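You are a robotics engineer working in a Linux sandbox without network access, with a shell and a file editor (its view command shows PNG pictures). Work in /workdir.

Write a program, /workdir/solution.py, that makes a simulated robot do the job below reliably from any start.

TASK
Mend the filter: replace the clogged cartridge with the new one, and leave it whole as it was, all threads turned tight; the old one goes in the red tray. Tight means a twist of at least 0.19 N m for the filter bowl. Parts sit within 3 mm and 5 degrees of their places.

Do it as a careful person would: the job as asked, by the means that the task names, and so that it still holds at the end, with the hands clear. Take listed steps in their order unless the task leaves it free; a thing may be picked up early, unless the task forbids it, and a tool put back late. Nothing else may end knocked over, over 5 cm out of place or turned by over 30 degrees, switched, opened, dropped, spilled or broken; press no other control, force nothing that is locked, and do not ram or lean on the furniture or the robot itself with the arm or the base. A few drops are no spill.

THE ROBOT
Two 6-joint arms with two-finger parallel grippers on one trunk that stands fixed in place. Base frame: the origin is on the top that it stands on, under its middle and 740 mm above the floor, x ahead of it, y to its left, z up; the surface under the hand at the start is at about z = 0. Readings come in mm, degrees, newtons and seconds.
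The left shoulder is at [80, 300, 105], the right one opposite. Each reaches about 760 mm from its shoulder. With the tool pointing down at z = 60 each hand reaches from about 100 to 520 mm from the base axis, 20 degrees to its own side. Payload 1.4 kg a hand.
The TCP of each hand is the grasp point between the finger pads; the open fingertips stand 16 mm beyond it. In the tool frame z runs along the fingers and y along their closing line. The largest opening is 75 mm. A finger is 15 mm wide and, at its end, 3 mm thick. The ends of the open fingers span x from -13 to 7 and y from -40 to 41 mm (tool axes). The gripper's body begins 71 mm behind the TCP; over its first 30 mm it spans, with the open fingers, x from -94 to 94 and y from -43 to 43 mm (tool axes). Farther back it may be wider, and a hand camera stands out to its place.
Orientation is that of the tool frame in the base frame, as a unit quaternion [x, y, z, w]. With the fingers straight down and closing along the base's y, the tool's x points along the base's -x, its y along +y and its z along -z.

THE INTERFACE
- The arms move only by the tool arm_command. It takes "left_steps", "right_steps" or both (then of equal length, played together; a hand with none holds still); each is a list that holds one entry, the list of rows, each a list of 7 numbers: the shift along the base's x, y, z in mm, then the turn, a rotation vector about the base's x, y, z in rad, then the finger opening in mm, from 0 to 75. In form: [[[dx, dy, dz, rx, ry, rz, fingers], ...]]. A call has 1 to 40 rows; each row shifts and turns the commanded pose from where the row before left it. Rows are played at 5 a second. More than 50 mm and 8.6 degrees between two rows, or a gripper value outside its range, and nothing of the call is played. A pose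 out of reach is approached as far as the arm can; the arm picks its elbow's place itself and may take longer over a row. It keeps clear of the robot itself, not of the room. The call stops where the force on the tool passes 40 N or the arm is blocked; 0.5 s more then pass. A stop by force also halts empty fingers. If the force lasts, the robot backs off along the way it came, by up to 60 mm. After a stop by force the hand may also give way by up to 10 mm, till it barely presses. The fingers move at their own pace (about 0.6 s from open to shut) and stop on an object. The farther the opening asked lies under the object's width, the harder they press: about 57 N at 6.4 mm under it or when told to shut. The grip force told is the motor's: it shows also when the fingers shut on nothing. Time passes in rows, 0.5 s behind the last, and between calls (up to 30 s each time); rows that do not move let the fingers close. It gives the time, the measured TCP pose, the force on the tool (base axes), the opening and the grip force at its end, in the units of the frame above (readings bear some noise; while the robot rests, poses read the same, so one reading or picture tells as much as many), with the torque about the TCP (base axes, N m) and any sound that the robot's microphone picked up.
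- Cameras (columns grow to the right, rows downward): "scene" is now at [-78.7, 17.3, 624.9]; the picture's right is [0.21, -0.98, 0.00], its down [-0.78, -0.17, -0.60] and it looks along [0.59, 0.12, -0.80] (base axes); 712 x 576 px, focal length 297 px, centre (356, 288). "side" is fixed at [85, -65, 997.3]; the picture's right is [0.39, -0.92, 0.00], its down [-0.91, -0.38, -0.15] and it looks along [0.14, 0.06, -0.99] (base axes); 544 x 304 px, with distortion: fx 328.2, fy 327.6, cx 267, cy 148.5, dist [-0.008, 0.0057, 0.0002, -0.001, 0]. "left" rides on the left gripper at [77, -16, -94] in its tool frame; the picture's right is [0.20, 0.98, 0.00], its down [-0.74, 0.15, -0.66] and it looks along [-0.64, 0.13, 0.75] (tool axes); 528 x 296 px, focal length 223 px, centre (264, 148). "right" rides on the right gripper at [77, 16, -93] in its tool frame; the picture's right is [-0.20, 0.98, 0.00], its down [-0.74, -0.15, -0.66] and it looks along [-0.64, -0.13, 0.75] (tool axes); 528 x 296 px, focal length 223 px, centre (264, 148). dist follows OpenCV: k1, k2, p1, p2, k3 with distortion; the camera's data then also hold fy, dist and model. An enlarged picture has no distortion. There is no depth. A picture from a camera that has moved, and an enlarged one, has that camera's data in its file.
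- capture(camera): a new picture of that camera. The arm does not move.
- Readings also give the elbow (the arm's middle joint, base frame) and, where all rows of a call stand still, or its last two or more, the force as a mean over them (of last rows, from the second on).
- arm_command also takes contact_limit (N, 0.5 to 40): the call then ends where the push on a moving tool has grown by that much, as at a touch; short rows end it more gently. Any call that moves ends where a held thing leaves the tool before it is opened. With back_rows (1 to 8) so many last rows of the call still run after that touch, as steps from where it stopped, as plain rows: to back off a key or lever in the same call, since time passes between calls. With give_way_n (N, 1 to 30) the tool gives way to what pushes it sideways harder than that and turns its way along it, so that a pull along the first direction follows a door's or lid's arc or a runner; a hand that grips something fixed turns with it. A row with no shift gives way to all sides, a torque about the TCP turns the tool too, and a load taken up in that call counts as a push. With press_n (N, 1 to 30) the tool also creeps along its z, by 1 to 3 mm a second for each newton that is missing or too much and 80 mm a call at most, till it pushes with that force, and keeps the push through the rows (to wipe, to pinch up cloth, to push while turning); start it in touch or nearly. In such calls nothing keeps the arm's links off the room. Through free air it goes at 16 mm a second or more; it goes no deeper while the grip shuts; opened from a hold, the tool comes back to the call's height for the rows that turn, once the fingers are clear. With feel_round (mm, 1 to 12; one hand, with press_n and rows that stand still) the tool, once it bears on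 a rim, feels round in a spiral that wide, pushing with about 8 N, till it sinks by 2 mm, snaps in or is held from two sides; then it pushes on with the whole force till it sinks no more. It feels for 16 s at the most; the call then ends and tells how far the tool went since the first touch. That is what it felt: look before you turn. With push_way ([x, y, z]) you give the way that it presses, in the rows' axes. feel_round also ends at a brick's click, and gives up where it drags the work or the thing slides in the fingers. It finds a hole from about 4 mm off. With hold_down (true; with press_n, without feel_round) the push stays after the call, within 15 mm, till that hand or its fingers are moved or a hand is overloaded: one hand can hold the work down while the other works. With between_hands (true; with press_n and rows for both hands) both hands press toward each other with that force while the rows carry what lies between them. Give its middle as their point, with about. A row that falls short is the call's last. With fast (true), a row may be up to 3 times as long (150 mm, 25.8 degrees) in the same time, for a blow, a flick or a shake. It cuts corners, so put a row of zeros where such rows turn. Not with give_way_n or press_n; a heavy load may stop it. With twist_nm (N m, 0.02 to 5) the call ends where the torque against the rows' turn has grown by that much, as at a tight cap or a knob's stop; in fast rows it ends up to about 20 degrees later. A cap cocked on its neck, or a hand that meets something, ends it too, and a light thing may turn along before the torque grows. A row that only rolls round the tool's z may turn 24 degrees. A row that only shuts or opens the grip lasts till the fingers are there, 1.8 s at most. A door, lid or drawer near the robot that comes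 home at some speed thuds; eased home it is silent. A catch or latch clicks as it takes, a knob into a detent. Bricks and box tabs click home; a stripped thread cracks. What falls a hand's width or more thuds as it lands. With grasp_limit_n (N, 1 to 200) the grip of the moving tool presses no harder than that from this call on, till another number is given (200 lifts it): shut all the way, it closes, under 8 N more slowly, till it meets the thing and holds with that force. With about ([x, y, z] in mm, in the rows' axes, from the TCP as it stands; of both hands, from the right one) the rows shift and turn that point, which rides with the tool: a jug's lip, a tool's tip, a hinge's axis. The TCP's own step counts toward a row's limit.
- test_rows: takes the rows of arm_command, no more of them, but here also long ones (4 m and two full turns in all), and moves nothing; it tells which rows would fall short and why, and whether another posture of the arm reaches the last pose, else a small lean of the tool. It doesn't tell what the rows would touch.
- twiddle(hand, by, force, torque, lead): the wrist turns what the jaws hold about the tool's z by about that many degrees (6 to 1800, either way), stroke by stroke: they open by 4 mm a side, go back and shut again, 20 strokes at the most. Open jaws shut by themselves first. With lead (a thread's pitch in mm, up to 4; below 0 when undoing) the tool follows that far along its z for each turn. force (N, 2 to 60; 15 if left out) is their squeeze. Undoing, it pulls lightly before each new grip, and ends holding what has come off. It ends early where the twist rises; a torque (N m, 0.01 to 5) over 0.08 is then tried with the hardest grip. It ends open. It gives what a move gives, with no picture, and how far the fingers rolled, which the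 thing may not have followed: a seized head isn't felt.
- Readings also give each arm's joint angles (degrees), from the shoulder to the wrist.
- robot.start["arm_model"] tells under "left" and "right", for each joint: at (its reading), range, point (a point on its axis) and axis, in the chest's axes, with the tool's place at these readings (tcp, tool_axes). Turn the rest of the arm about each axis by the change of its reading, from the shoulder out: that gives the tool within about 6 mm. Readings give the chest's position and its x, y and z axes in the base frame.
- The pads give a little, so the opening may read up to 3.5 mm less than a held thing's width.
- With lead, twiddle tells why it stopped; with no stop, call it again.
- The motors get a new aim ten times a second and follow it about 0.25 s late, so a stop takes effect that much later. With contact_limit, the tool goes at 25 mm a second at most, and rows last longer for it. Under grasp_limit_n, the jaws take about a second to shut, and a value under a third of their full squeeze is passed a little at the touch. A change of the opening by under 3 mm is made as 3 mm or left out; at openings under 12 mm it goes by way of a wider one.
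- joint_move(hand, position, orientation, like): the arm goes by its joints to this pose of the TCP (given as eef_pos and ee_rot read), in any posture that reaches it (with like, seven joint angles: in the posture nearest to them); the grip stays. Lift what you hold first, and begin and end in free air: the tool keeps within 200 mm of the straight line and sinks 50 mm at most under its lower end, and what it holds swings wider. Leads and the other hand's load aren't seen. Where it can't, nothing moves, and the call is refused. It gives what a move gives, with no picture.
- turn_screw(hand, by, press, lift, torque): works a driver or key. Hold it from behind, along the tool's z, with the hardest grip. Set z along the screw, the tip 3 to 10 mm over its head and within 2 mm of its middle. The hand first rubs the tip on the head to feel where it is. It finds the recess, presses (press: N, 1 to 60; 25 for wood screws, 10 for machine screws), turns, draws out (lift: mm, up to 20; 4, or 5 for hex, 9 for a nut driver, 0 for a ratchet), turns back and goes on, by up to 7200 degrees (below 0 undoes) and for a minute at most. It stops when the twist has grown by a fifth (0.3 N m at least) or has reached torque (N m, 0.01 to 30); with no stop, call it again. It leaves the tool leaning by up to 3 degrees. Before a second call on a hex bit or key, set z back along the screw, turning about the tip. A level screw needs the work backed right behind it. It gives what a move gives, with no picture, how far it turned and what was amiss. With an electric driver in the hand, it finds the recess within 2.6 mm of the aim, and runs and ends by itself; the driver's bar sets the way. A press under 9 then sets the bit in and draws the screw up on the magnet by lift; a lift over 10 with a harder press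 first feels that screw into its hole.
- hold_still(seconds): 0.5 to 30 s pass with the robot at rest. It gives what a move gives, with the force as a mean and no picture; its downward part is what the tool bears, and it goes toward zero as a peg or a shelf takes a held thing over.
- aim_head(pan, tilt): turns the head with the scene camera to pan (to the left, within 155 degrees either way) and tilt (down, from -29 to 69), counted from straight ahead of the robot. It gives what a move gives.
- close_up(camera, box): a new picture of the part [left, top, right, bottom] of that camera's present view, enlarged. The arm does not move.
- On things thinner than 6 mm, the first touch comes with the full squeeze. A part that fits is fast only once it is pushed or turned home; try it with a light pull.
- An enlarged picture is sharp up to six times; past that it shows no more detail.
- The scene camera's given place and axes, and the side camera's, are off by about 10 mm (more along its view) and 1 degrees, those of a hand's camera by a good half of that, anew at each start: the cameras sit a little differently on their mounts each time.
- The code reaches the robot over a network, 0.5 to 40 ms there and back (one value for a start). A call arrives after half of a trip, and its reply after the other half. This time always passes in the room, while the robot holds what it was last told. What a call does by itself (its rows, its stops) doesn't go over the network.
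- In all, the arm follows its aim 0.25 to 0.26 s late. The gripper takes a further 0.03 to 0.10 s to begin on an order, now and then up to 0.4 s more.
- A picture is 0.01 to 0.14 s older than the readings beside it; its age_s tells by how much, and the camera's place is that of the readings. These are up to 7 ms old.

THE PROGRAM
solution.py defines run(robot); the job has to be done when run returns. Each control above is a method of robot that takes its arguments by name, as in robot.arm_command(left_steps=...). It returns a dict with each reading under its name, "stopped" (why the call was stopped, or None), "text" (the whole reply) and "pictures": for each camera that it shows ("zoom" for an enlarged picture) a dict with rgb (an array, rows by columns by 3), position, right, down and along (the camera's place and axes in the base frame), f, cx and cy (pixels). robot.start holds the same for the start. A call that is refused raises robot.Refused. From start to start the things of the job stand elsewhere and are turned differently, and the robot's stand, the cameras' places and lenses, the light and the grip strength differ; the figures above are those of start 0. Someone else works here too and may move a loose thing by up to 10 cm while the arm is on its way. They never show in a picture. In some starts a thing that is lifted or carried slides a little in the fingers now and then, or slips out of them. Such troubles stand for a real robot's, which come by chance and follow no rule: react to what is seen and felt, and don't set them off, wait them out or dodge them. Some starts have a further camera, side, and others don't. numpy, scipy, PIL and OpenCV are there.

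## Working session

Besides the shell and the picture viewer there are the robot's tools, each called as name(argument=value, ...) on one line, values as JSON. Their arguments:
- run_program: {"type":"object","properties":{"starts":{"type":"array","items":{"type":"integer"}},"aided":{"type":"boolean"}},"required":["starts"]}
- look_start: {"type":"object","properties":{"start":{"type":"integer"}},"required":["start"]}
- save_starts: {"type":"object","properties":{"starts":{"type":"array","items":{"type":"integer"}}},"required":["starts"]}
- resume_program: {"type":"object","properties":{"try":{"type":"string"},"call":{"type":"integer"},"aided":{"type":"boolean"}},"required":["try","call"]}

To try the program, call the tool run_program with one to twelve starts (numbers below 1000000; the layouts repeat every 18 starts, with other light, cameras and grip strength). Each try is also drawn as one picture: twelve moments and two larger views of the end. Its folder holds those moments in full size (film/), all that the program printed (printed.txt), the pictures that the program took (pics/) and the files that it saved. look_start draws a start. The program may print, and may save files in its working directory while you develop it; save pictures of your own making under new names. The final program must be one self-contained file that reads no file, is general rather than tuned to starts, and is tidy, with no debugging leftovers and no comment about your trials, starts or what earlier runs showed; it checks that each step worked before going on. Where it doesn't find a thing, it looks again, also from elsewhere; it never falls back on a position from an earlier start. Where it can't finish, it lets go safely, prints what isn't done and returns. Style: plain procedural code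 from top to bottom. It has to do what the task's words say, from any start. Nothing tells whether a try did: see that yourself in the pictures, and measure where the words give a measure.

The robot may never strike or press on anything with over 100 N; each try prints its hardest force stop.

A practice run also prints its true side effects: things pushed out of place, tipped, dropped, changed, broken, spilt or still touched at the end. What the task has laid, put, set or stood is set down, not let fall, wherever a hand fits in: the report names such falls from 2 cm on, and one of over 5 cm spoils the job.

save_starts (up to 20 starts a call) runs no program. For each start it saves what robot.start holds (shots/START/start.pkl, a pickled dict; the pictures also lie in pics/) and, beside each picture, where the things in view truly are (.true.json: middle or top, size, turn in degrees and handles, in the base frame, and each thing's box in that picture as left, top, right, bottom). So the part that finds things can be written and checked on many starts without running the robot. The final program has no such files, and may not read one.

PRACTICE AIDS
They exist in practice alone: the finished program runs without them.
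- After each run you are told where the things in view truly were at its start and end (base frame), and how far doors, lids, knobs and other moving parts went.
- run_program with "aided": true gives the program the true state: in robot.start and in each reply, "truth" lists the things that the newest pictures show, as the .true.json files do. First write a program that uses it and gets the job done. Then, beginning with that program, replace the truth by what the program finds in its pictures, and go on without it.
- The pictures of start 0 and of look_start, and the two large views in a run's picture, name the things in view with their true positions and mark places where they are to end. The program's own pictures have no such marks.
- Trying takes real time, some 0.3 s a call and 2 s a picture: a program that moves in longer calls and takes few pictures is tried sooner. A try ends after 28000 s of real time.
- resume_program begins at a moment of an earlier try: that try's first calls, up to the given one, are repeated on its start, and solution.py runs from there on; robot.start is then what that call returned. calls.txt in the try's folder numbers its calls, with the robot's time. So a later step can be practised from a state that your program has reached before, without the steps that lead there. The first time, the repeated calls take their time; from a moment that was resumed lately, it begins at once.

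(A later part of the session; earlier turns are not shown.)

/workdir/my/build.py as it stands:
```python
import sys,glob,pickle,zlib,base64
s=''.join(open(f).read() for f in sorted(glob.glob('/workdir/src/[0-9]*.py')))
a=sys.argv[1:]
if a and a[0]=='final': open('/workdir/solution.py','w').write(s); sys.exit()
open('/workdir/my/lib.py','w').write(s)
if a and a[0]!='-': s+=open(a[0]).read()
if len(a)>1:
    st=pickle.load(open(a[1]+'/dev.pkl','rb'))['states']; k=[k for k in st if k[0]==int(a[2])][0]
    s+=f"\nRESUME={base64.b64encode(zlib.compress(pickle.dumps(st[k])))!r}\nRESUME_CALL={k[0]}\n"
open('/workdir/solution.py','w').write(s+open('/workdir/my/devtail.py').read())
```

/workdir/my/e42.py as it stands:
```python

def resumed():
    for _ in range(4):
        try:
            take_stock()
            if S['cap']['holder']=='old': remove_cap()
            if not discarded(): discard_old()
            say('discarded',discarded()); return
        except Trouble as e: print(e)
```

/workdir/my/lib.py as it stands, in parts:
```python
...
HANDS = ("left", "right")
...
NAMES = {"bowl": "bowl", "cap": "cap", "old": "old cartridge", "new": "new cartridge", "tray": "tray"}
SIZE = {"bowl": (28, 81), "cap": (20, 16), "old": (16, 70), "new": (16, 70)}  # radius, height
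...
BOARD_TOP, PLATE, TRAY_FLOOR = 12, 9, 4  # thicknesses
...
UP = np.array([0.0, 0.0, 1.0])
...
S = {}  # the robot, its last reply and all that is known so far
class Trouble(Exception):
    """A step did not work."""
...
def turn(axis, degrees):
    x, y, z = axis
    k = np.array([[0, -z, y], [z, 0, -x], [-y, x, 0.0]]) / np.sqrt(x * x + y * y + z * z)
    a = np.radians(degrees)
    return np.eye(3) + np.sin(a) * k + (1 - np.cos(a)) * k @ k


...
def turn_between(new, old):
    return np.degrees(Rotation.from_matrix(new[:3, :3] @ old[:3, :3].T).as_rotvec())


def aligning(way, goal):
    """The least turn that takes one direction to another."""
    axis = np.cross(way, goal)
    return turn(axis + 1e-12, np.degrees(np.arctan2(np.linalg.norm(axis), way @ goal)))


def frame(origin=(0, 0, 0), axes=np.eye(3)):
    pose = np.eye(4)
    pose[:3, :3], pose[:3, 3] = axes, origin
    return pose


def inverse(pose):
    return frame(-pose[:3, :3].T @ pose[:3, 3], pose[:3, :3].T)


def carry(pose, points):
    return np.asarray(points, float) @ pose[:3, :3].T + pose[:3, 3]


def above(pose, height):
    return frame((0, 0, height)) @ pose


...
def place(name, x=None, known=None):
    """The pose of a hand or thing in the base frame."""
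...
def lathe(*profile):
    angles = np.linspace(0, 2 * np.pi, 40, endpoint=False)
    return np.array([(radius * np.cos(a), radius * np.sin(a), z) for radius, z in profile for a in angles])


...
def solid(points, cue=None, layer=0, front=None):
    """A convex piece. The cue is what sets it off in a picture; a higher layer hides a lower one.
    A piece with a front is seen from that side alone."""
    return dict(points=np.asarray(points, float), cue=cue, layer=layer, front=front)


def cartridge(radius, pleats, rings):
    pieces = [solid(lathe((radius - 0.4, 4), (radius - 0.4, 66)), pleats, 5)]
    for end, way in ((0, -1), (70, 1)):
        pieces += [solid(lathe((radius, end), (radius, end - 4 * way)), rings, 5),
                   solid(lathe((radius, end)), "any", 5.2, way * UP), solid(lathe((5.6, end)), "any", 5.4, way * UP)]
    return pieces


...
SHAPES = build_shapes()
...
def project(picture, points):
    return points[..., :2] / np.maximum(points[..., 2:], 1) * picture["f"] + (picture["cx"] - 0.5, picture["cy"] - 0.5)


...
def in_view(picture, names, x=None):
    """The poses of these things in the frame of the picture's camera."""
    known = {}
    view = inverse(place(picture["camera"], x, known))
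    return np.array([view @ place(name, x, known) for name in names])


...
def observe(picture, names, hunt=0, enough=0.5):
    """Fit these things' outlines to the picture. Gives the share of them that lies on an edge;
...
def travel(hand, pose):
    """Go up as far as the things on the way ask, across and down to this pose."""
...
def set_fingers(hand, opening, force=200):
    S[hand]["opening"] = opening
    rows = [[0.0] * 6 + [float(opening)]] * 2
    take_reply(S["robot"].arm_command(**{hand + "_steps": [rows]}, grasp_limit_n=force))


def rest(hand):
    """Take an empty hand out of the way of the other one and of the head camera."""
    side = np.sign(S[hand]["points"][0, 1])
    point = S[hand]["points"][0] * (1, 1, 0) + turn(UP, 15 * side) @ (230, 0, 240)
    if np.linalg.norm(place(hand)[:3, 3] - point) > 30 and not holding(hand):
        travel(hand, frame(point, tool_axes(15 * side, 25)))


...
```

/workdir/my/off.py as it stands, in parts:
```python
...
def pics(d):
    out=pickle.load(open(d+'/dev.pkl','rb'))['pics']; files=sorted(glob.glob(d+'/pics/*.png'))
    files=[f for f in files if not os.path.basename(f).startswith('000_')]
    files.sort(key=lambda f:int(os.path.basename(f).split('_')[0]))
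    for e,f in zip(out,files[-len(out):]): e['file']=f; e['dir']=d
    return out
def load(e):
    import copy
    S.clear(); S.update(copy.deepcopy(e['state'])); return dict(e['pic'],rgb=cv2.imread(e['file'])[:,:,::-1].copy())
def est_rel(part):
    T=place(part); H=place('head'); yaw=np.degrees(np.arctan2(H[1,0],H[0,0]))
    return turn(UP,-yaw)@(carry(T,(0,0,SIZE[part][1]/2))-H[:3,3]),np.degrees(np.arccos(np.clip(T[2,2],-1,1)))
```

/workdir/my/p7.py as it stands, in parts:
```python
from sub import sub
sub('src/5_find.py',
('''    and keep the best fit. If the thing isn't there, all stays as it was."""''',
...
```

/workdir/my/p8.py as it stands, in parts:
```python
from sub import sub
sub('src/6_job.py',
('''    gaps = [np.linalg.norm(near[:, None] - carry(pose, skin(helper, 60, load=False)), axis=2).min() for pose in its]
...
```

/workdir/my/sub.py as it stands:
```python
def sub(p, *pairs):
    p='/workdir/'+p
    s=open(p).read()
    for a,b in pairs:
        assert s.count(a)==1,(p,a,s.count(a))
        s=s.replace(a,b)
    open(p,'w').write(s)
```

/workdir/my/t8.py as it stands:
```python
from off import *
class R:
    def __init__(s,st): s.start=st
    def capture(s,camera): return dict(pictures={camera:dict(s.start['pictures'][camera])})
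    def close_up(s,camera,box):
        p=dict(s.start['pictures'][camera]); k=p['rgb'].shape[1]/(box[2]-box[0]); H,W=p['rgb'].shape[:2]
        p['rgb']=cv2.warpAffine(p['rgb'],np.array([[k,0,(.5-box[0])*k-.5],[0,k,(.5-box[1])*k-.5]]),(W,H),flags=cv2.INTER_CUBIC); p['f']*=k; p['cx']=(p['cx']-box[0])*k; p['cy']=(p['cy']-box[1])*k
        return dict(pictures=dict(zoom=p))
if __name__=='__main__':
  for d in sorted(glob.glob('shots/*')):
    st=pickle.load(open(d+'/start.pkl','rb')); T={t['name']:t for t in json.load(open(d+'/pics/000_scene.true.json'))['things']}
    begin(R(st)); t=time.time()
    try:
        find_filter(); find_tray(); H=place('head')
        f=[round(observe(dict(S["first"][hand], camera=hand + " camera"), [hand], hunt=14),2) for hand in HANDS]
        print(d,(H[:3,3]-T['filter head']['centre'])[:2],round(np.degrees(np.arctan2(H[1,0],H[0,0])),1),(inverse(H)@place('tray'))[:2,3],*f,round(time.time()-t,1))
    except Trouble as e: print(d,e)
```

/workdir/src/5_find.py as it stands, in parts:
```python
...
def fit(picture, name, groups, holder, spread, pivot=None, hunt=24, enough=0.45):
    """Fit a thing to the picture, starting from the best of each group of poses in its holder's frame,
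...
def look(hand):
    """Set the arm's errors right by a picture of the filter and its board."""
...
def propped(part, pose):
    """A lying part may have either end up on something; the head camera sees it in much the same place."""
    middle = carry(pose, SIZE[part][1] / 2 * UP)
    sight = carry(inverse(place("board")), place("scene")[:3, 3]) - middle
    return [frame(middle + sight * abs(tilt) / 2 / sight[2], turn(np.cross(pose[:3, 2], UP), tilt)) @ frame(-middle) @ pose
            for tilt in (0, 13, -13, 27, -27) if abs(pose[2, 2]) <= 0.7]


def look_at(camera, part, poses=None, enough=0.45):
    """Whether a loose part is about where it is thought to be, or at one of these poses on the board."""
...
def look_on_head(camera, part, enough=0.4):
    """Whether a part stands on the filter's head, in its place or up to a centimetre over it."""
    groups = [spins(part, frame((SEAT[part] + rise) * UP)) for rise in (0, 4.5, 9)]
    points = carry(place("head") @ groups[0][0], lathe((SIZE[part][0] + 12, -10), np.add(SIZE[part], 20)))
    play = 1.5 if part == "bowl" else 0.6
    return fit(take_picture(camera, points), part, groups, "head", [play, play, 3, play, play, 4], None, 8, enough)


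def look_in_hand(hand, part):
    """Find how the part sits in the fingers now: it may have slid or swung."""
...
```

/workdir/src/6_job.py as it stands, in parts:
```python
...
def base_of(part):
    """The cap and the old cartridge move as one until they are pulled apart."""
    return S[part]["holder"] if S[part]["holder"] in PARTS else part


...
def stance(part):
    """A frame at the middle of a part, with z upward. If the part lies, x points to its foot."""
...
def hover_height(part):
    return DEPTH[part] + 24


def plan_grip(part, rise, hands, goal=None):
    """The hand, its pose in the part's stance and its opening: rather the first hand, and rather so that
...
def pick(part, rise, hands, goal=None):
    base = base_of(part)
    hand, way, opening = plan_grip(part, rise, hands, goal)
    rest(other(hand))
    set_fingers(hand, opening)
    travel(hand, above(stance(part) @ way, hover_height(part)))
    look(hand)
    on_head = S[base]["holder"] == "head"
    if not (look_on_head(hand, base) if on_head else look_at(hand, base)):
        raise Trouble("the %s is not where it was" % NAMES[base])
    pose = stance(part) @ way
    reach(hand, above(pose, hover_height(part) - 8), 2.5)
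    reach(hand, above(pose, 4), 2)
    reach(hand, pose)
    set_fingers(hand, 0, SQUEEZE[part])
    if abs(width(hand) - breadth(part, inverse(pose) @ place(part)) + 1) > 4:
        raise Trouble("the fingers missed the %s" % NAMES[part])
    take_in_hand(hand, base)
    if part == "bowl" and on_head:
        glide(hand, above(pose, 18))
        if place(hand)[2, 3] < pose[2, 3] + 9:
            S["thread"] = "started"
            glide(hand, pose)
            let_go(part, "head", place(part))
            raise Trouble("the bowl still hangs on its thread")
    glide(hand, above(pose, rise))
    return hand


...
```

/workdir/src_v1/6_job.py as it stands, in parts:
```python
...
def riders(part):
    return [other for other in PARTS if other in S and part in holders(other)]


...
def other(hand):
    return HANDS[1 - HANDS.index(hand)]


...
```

View /workdir/my/m.png

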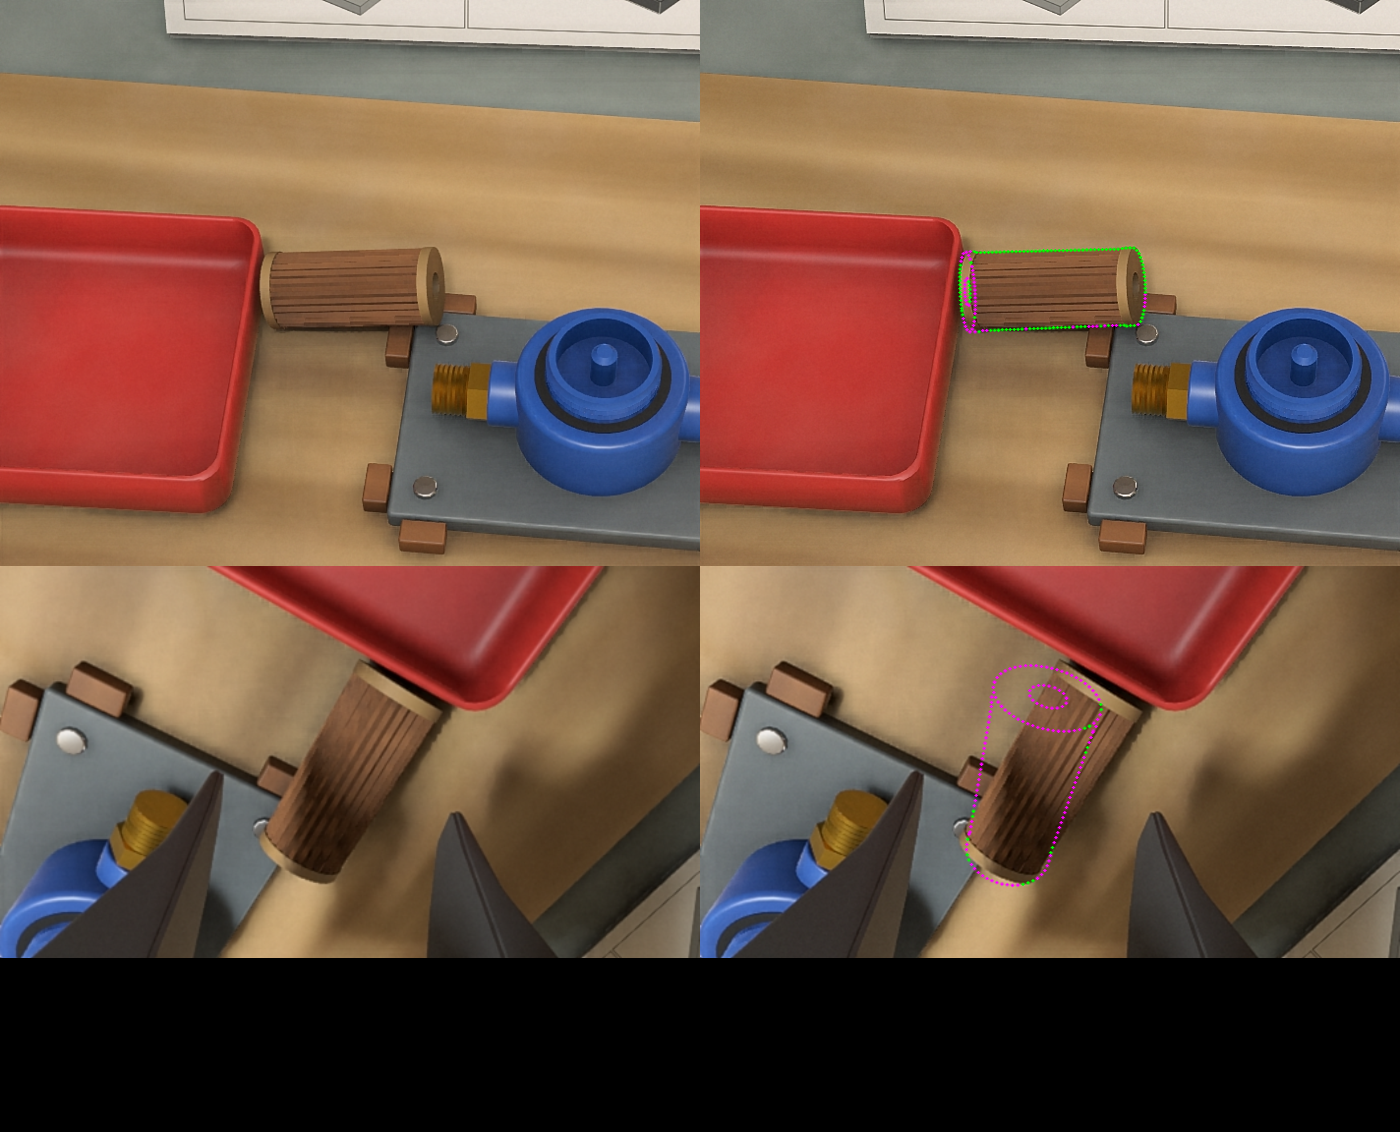

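```bash
cd /workdir; cat > my/p9.py <<'E'
from sub import sub
sub('src/5_find.py',
('''    middle = carry(pose, SIZE[part][1] / 2 * UP)
    sight = carry(inverse(place("board")), place("scene")[:3, 3]) - middle
    return [frame(middle + sight * abs(tilt) / 2 / sight[2], turn(np.cross(pose[:3, 2], UP), tilt)) @ frame(-middle) @ pose
            for tilt in (0, 13, -13, 27, -27) if abs(pose[2, 2]) <= 0.7]
''','''    middle, axis, poses = carry(pose, SIZE[part][1] / 2 * UP), pose[:3, 2], []
    sight = carry(inverse(place("board")), place("scene")[:3, 3]) - middle
    sight /= sight[2]
    for slope in (0, 0.2, -0.2, 0.5, -0.5) if abs(axis[2]) <= 0.7 else ():
        lift = BOARD_TOP + SIZE[part][0] + 28 * abs(slope) - middle[2]
        poses.append(frame(middle + lift * sight, aligning(axis, axis + (slope - axis[2]) * sight)) @ frame(-middle) @ pose)
    return poses
'''))
sub('src/6_job.py',
('''    base = base_of(part)
    hand, way, opening = plan_grip(part, rise, hands, goal)
    rest(other(hand))
    set_fingers(hand, opening)
    travel(hand, above(stance(part) @ way, hover_height(part)))
    look(hand)
    on_head = S[base]["holder"] == "head"
    if not (look_on_head(hand, base) if on_head else look_at(hand, base)):
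        raise Trouble("the %s is not where it was" % NAMES[base])
    pose = stance(part) @ way
''','''    base = base_of(part)
    on_head = S[base]["holder"] == "head"
    for _ in range(3):
        hand, way, opening = plan_grip(part, rise, hands, goal)
        planned = stance(part) @ way
        rest(other(hand))
        set_fingers(hand, opening)
        travel(hand, above(planned, hover_height(part)))
        look(hand)
        if not (look_on_head(hand, base) if on_head else look_at(hand, base)):
            raise Trouble("the %s is not where it was" % NAMES[base])
        pose = stance(part) @ way
        if np.linalg.norm((pose - planned)[:3, 3]) < 15 and np.linalg.norm(turn_between(pose, planned)) < 8:
            break
'''))
E
PYTHONPATH=my python3 my/p9.py; python3 my/build.py -; cd my; cat > t74.py <<'E'
from off import *
from multiprocessing import Pool
G=fit.__globals__
def cart(v):
    if v=='brown': return cartridge(16,'brown','brown')
    if v=='now': return cartridge(16,'rust','brown')
    pieces=[solid(lathe((15.6,4),(15.6,66)),'rust',5)]
    for end,way in ((0,-1),(70,1)):
        ring=lathe((16,end),(16,end-4*way))
        pieces+=[solid(ring,'brown' if v in 'AC' else 'any',4.9),solid(lathe((16,end)),"any",5.2,way*UP),solid(lathe((5.6,end)),"any",5.4,way*UP)]
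        if v in 'AB': pieces+=[solid(ring,'any',5.1,way*UP)]
        else: pieces+=[solid(ring,None,5.1,way*UP)]
    return pieces
V=['brown','now','A','B','C']
def job(d):
    out=[]; P=pics(d)
    for e in P:
        st=e['state']; s=e['stack']
        if 'old' not in st or 'clogged cartridge' not in e['truth']: continue
        kind=None
        if s[-1]=='look_in_hand' and st['old']['holder'] in HANDS and s[-2] in('meet','set_down') and (s[-2]=='meet' or 'discard_old' in s): kind='hand'
        elif s[-1]=='meet' and 'pull_apart' in s: kind='helper'
        elif s[-1]=='look_at' and 'discard_old' in s: kind='at '+s[-2]
        elif s[-1]=='look_on_head' and s[-2]=='pick' and 'remove_cap' in s: kind='head'
        elif s[-1]=='look_at' and e['pic']['camera']=='scene' and st['old']['holder']=='board':
            p=load(e); px=project(p,carry(in_view(p,['old'])[0],35*UP))
            if np.abs(px-(356,288)).max()<40: kind='scene'
        if not kind: continue
        row=[]
        for v in V:
            SHAPES['old']=cart(v); p=load(e); G['take_picture']=lambda *a:p
            hand=p['camera'].split()[0]
            if kind=='hand': look_in_hand(hand,'old')
            elif kind=='helper': observe(p,riders('old'),40,.4)
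            elif kind=='head': look_on_head(hand,'old')
            else: look_at(hand,'old')
            T=e['truth']; err=np.nan; t=T['clogged cartridge']['tilt']; et=est_rel('old')[1]
            if 'filter head' in T: err=np.linalg.norm(est_rel('old')[0]-np.array(T['clogged cartridge']['centre'])+np.array(T['filter head']['centre'])*(1,1,0))
            row.append((observe(p,riders('old'),enough=9),err,abs(abs(t-90)-abs(et-90))))
        out.append((kind,row))
        if 'start109' in d and '039' in d and e['n'] in(197,203): print(e['n'],np.round(row,2).tolist())
    return out
if __name__=='__main__':
    with Pool(2) as P: R=sum(P.map(job,sorted(glob.glob('/workdir/runs/03[3-9]*'))),[])
    np.set_printoptions(precision=2)
    for k in sorted({k for k,_ in R}):
        a=np.array([r for kk,r in R if kk==k]); print(k,len(a),'mean',a[:,:,0].mean(0),'min',a[:,:,0].min(0),'err',np.nanmedian(a[:,:,1],0),'tilt',a[:,:,2].mean(0))
E
time OMP_NUM_THREADS=1 python3 t74.py
```

```text
197 [[0.63, 2.96, 1.25], [0.77, 3.07, 0.79], [0.82, 2.82, 0.12], [0.8, 2.81, 0.11], [0.84, 3.06, 1.02]]
203 [[0.56, 9.55, 3.53], [0.7, 9.6, 3.54], [0.75, 2.63, 0.12], [0.85, 2.81, 0.21], [0.74, 2.58, 0.36]]
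at pick 8 mean [0.51 0.6  0.63 0.59 0.63] min [0.03 0.03 0.03 0.04 0.03] err [3.93 4.   5.33 6.53 3.98] tilt [3.56 3.36 3.51 3.09 3.3 ]
at set_down 19 mean [0.94 0.93 0.83 0.82 0.82] min [0.7  0.74 0.61 0.59 0.67] err [1.26 1.2  1.28 1.54 1.37] tilt [0.36 0.31 0.33 0.54 0.38]
hand 65 mean [0.86 0.85 0.78 0.77 0.76] min [0.58 0.6  0.59 0.61 0.52] err [2.17 2.12 2.9  2.94 3.03] tilt [0.98 1.01 0.79 0.86 1.01]
head 20 mean [0.68 0.69 0.69 0.67 0.69] min [0.59 0.6  0.57 0.56 0.57] err [0.99 1.03 1.01 1.04 1.01] tilt [0.67 0.67 0.7  0.72 0.7 ]
helper 42 mean [0.81 0.81 0.81 0.82 0.81] min [0.6  0.61 0.64 0.64 0.64] err [2.76 2.77 2.75 2.75 2.76] tilt [0.34 0.34 0.34 0.34 0.34]
scene 71 mean [0.7  0.69 0.63 0.61 0.62] min [0.01 0.   0.   0.   0.  ] err [2.04 1.96 1.89 1.87 1.87] tilt [6.06 6.06 5.86 6.07 5.85]
real	3m25.579s
user	6m6.191s
sys	0m4.095s
```

```bash
cd /workdir; grep -n "def propped" -A 10 src/5_find.py; grep -n "planned" src/6_job.py; cd my; python3 - <<'E'
import re
s=open('t74.py').read()
a=s.index('def cart(v):'); b=s.index('def job(d):')
s=s[:a]+'''def cart(v):
    if v=='now': return cartridge(16,'rust','brown')
    h=v
    pieces=[solid(lathe((15.6,h),(15.6,70-h)),'rust',5)]
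    for end,way in ((0,-1),(70,1)):
        ring=lathe((16,end),(16,end-h*way))
        pieces+=[solid(ring,'brown',4.9),solid(lathe((16,end)),"any",5.2,way*UP),solid(lathe((5.6,end)),"any",5.4,way*UP),solid(ring,'any',5.1,way*UP)]
    return pieces
V=['now',3.3,4,4.6,5.2]
'''+s[b:]
s=s.replace("03[3-9]*","03[5-9]*")
open('t75.py','w').write(s)
E
time OMP_NUM_THREADS=1 python3 t75.py
```

```text
166:def propped(part, pose):
167-    """A lying part may have either end up on something; the head camera sees it in much the same place."""
168-    middle, axis, poses = carry(pose, SIZE[part][1] / 2 * UP), pose[:3, 2], []
169-    sight = carry(inverse(place("board")), place("scene")[:3, 3]) - middle
170-    sight /= sight[2]
171-    for slope in (0, 0.2, -0.2, 0.5, -0.5) if abs(axis[2]) <= 0.7 else ():
172-        lift = BOARD_TOP + SIZE[part][0] + 28 * abs(slope) - middle[2]
173-        poses.append(frame(middle + lift * sight, aligning(axis, axis + (slope - axis[2]) * sight)) @ frame(-middle) @ pose)
174-    return poses
175-
176-
94:        planned = stance(part) @ way
97:        travel(hand, above(planned, hover_height(part)))
102:        if np.linalg.norm((pose - planned)[:3, 3]) < 15 and np.linalg.norm(turn_between(pose, planned)) < 8:
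197 [[0.77, 3.07, 0.79], [0.69, 6.27, 0.87], [0.82, 2.82, 0.12], [0.86, 3.46, 1.28], [0.68, 6.37, 1.46]]
203 [[0.7, 9.6, 3.54], [0.57, 1.81, 0.13], [0.75, 2.63, 0.12], [0.81, 6.78, 0.68], [0.75, 8.97, 0.65]]
at pick 7 mean [0.57 0.5  0.61 0.62 0.52] min [0.03 0.   0.03 0.03 0.03] err [4.21 7.45 5.69 4.56 7.33] tilt [3.75 3.32 3.89 3.94 4.25]
at set_down 9 mean [0.91 0.79 0.81 0.82 0.79] min [0.74 0.59 0.61 0.58 0.56] err [1.49 1.69 1.6  1.59 1.6 ] tilt [0.31 0.33 0.3  1.19 0.77]
hand 35 mean [0.85 0.73 0.78 0.79 0.77] min [0.6  0.58 0.59 0.58 0.57] err [2.75 2.84 2.95 2.84 2.98] tilt [0.93 0.79 0.79 0.76 0.83]
head 10 mean [0.69 0.68 0.69 0.68 0.69] min [0.62 0.6  0.61 0.62 0.63] err [1.01 0.98 1.18 1.13 0.94] tilt [0.67 0.69 0.7  0.69 0.65]
helper 22 mean [0.8  0.76 0.8  0.8  0.8 ] min [0.61 0.67 0.64 0.62 0.62] err [2.92 2.88 2.96 2.92 2.96] tilt [0.38 0.39 0.38 0.37 0.38]
scene 45 mean [0.54 0.45 0.5  0.52 0.51] min [0. 0. 0. 0. 0.] err [9.6  4.43 2.71 6.49 8.48] tilt [9.41 9.06 9.12 9.16 9.13]
real	2m8.359s
user	3m45.550s
sys	0m3.048s
```

```bash
cd /workdir; python3 my/build.py my/e42.py runs/035_start109 167
```

```text
(no output)
```

resume_program(try="035_start109", call=167, aided=true)

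```text
start 109: the program ran to its end; ended at 294 s after 53 calls; force stops 0; side effects: none; picture: runs/040_start109/film.png
truly, at the start (base frame, mm): new cartridge middle [303.0, -250.0, 47.0], turned -54.0 degrees; centring cap middle [300.0, 0.0, 126.0], turned -90.0 degrees; filter bowl middle [300.0, 0.0, 98.0], turned -90.0 degrees; clogged cartridge middle [300.0, 0.0, 91.0], turned -90.0 degrees; scrap tray top [310.0, 205.0, 16.0], turned -90.0 degrees; teal t-shirt middle [439.0, -408.0, 29.0], its own corners (two of the hem, then the upper outer ends) [[493.0, -392.0, 1.0], [481.0, -455.0, 1.0], [447.0, -508.0, 2.0], [394.0, -392.0, 1.0]], the middle of its top edge [444.0, -462.0, 27.0], 21% lying open; red tray middle [310.0, 205.0, 27.0], turned -90.0 degrees; yellow t-shirt middle [526.0, 456.0, 35.0], its own corners (two of the hem, then the upper outer ends) [[622.0, 470.0, 2.0], [535.0, 490.0, 2.0], [450.0, 523.0, 1.0], [565.0, 369.0, 1.0]], the middle of its top edge [440.0, 406.0, 9.0], 22% lying open; filter parts board middle [345.0, 0.0, 12.0], turned -90.0 degrees; filter head middle [300.0, 0.0, 42.0], turned -90.0 degrees; filter leaflet middle [620.0, 16.0, 133.0], turned -87.0 degrees
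truly, at the end (base frame, mm): new cartridge middle [303.0, -250.0, 47.0], turned -54.0 degrees; centring cap middle [425.0, -78.0, 20.0], turned -126.0 degrees; filter bowl middle [379.0, -167.0, 53.0], turned -76.0 degrees; clogged cartridge middle [310.0, 209.0, 32.0], turned 71.0 degrees; scrap tray top [310.0, 210.0, 16.0], turned -88.0 degrees; red tray middle [310.0, 210.0, 27.0], turned -88.0 degrees; filter head middle [300.0, 0.0, 42.0], turned -90.0 degrees; filter parts board middle [345.0, 0.0, 12.0], turned -90.0 degrees; teal t-shirt middle [439.0, -408.0, 29.0], its own corners (two of the hem, then the upper outer ends) [[493.0, -392.0, 1.0], [481.0, -455.0, 1.0], [447.0, -508.0, 2.0], [394.0, -392.0, 1.0]], the middle of its top edge [444.0, -462.0, 27.0], 21% lying open; yellow t-shirt middle [526.0, 456.0, 35.0], its own corners (two of the hem, then the upper outer ends) [[622.0, 470.0, 2.0], [535.0, 490.0, 2.0], [450.0, 523.0, 1.0], [565.0, 369.0, 1.0]], the middle of its top edge [440.0, 406.0, 9.0], 22% lying open; filter leaflet middle [620.0, 16.0, 133.0], turned -87.0 degrees
```

```bash
cd /workdir; python3 my/build.py -; time OMP_NUM_THREADS=1 timeout 560 python3 my/dry.py 2>&1 | tail -30 | cut -c1-200
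```

```text
0: bowl:r0/16/75 ->bowl[35, -165] cap:r0/10/66 meet14,14 ->old[0, 0] ->cap[5, -255] new:r0/10/58 cap:r0/10/66 bowl:r0/19/75 The filter is mended. calls 204 t 313 cpu 6
1: bowl:r0/19/75 ->bowl[35, -165] cap:r0/13/66 meet17,14 ->old[0, 0] ->cap[80, -90] new:r0/10/58 cap:r-80/13/66 bowl:r0/22/75 The filter is mended. calls 230 t 357 cpu 7
2: bowl:r0/16/75 ->bowl[65, -135] cap:r0/10/66 meet15,14 ->old[0, 0] ->cap[-25, -270] new:r0/10/58 cap:r20/10/66 bowl:r0/19/75 The filter is mended. calls 227 t 328 cpu 6
3: bowl:r0/19/75 ->bowl[-10, -240] cap:r0/13/66 meet17,14 ->old[0, 0] ->cap[35, -150] new:l81/1/58 meet20,20 ->new[-100, -210] new:r0/10/58 cap:r-40/13/66 bowl:r0/22/75 The filter is mended. calls 257
4: bowl:r0/16/75 ->bowl[35, -165] cap:r0/10/66 meet15,14 ->old[0, 0] ->cap[5, -255] new:r0/10/58 cap:r0/10/66 bowl:r0/19/75 The filter is mended. calls 204 t 311 cpu 6
5: bowl:r0/16/75 ->bowl[35, -195] cap:r0/10/66 meet15,14 ->old[0, 0] ->cap[-25, -270] new:r0/10/58 cap:r40/10/66 bowl:r0/16/75 The filter is mended. calls 204 t 312 cpu 6
6: bowl:r0/19/75 ->bowl[-10, -240] cap:r0/13/66 meet17,14 ->old[0, 0] ->cap[35, -150] new:r0/10/58 cap:r-40/13/66 bowl:r0/22/75 The filter is mended. calls 230 t 349 cpu 7
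7: bowl:r0/22/75 ->bowl[35, -180] cap:r0/16/66 meet13,14 ->old[0, 0] ->cap[80, -90] new:r0/13/58 cap:r-20/13/66 bowl:r0/22/75 The filter is mended. calls 230 t 358 cpu 8
8: bowl:r0/16/75 ->bowl[35, -165] cap:r0/10/66 meet15,14 ->old[0, 0] ->cap[5, -255] new:r-20/10/58 cap:r0/10/66 bowl:r0/19/75 The filter is mended. calls 204 t 313 cpu 6
9: bowl:r0/16/75 ->bowl[50, -150] cap:r0/10/66 meet15,14 ->old[0, 0] ->cap[-100, -270] new:r-40/10/58 cap:r-40/10/66 bowl:r0/16/75 The filter is mended. calls 204 t 317 cpu 6
10: bowl:r0/13/75 ->bowl[-85, -270] cap:r0/10/66 meet15,14 ->old[0, 0] ->cap[65, -120] new:r0/10/58 cap:r0/10/66 bowl:r-20/16/75 The filter is mended. calls 227 t 337 cpu 6
11: bowl:r0/19/75 ->bowl[-10, -240] cap:r0/13/66 meet17,14 ->old[0, 0] ->cap[-100, -270] new:r0/10/58 cap:r-20/13/66 bowl:r0/22/75 The filter is mended. calls 204 t 315 cpu 7
12: bowl:r0/19/75 ->bowl[-10, -240] cap:r0/13/66 meet17,14 ->old[0, 0] ->cap[35, -150] new:r0/13/58 cap:r-40/13/66 bowl:r0/22/75 The filter is mended. calls 230 t 350 cpu 8
13: bowl:r0/16/75 ->bowl[35, -165] cap:r0/10/66 meet15,14 ->old[0, 0] ->cap[5, -255] new:r-65/1/58 meet20,20 ->new[80, 105] new:r0/19/58 cap:r0/10/66 bowl:r0/19/75 The filter is mended. calls 277 t 39
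14: bowl:r0/22/75 ->bowl[-10, -240] cap:r0/16/66 meet14,14 ->old[0, 0] ->cap[35, -150] new:r0/16/58 cap:r-60/16/66 bowl:r0/25/75 The filter is mended. calls 230 t 357 cpu 9
15: bowl:r0/16/75 ->bowl[35, -165] cap:r0/10/66 meet15,14 ->old[0, 0] ->cap[-70, -270] new:r0/10/58 cap:r20/10/66 bowl:r0/16/75 The filter is mended. calls 227 t 330 cpu 5
16: bowl:r0/16/75 ->bowl[-10, -240] cap:r0/10/66 meet15,14 ->old[0, 0] ->cap[80, 0] new:r0/10/58 cap:r0/10/66 bowl:r0/16/75 The filter is mended. calls 204 t 311 cpu 6
17: bowl:r0/19/75 ->bowl[35, -165] cap:r0/13/66 meet16,14 ->old[0, 0] ->cap[5, -255] new:r0/10/58 cap:r0/10/66 bowl:r0/19/75 The filter is mended. calls 204 t 312 cpu 6
real	1m2.554s
user	1m59.406s
sys	0m0.816s
```

```bash
cd /workdir; cp -r src src_v6; python3 my/build.py my/e41.py; python3 -m py_compile solution.py && echo built
```

```text
built
```

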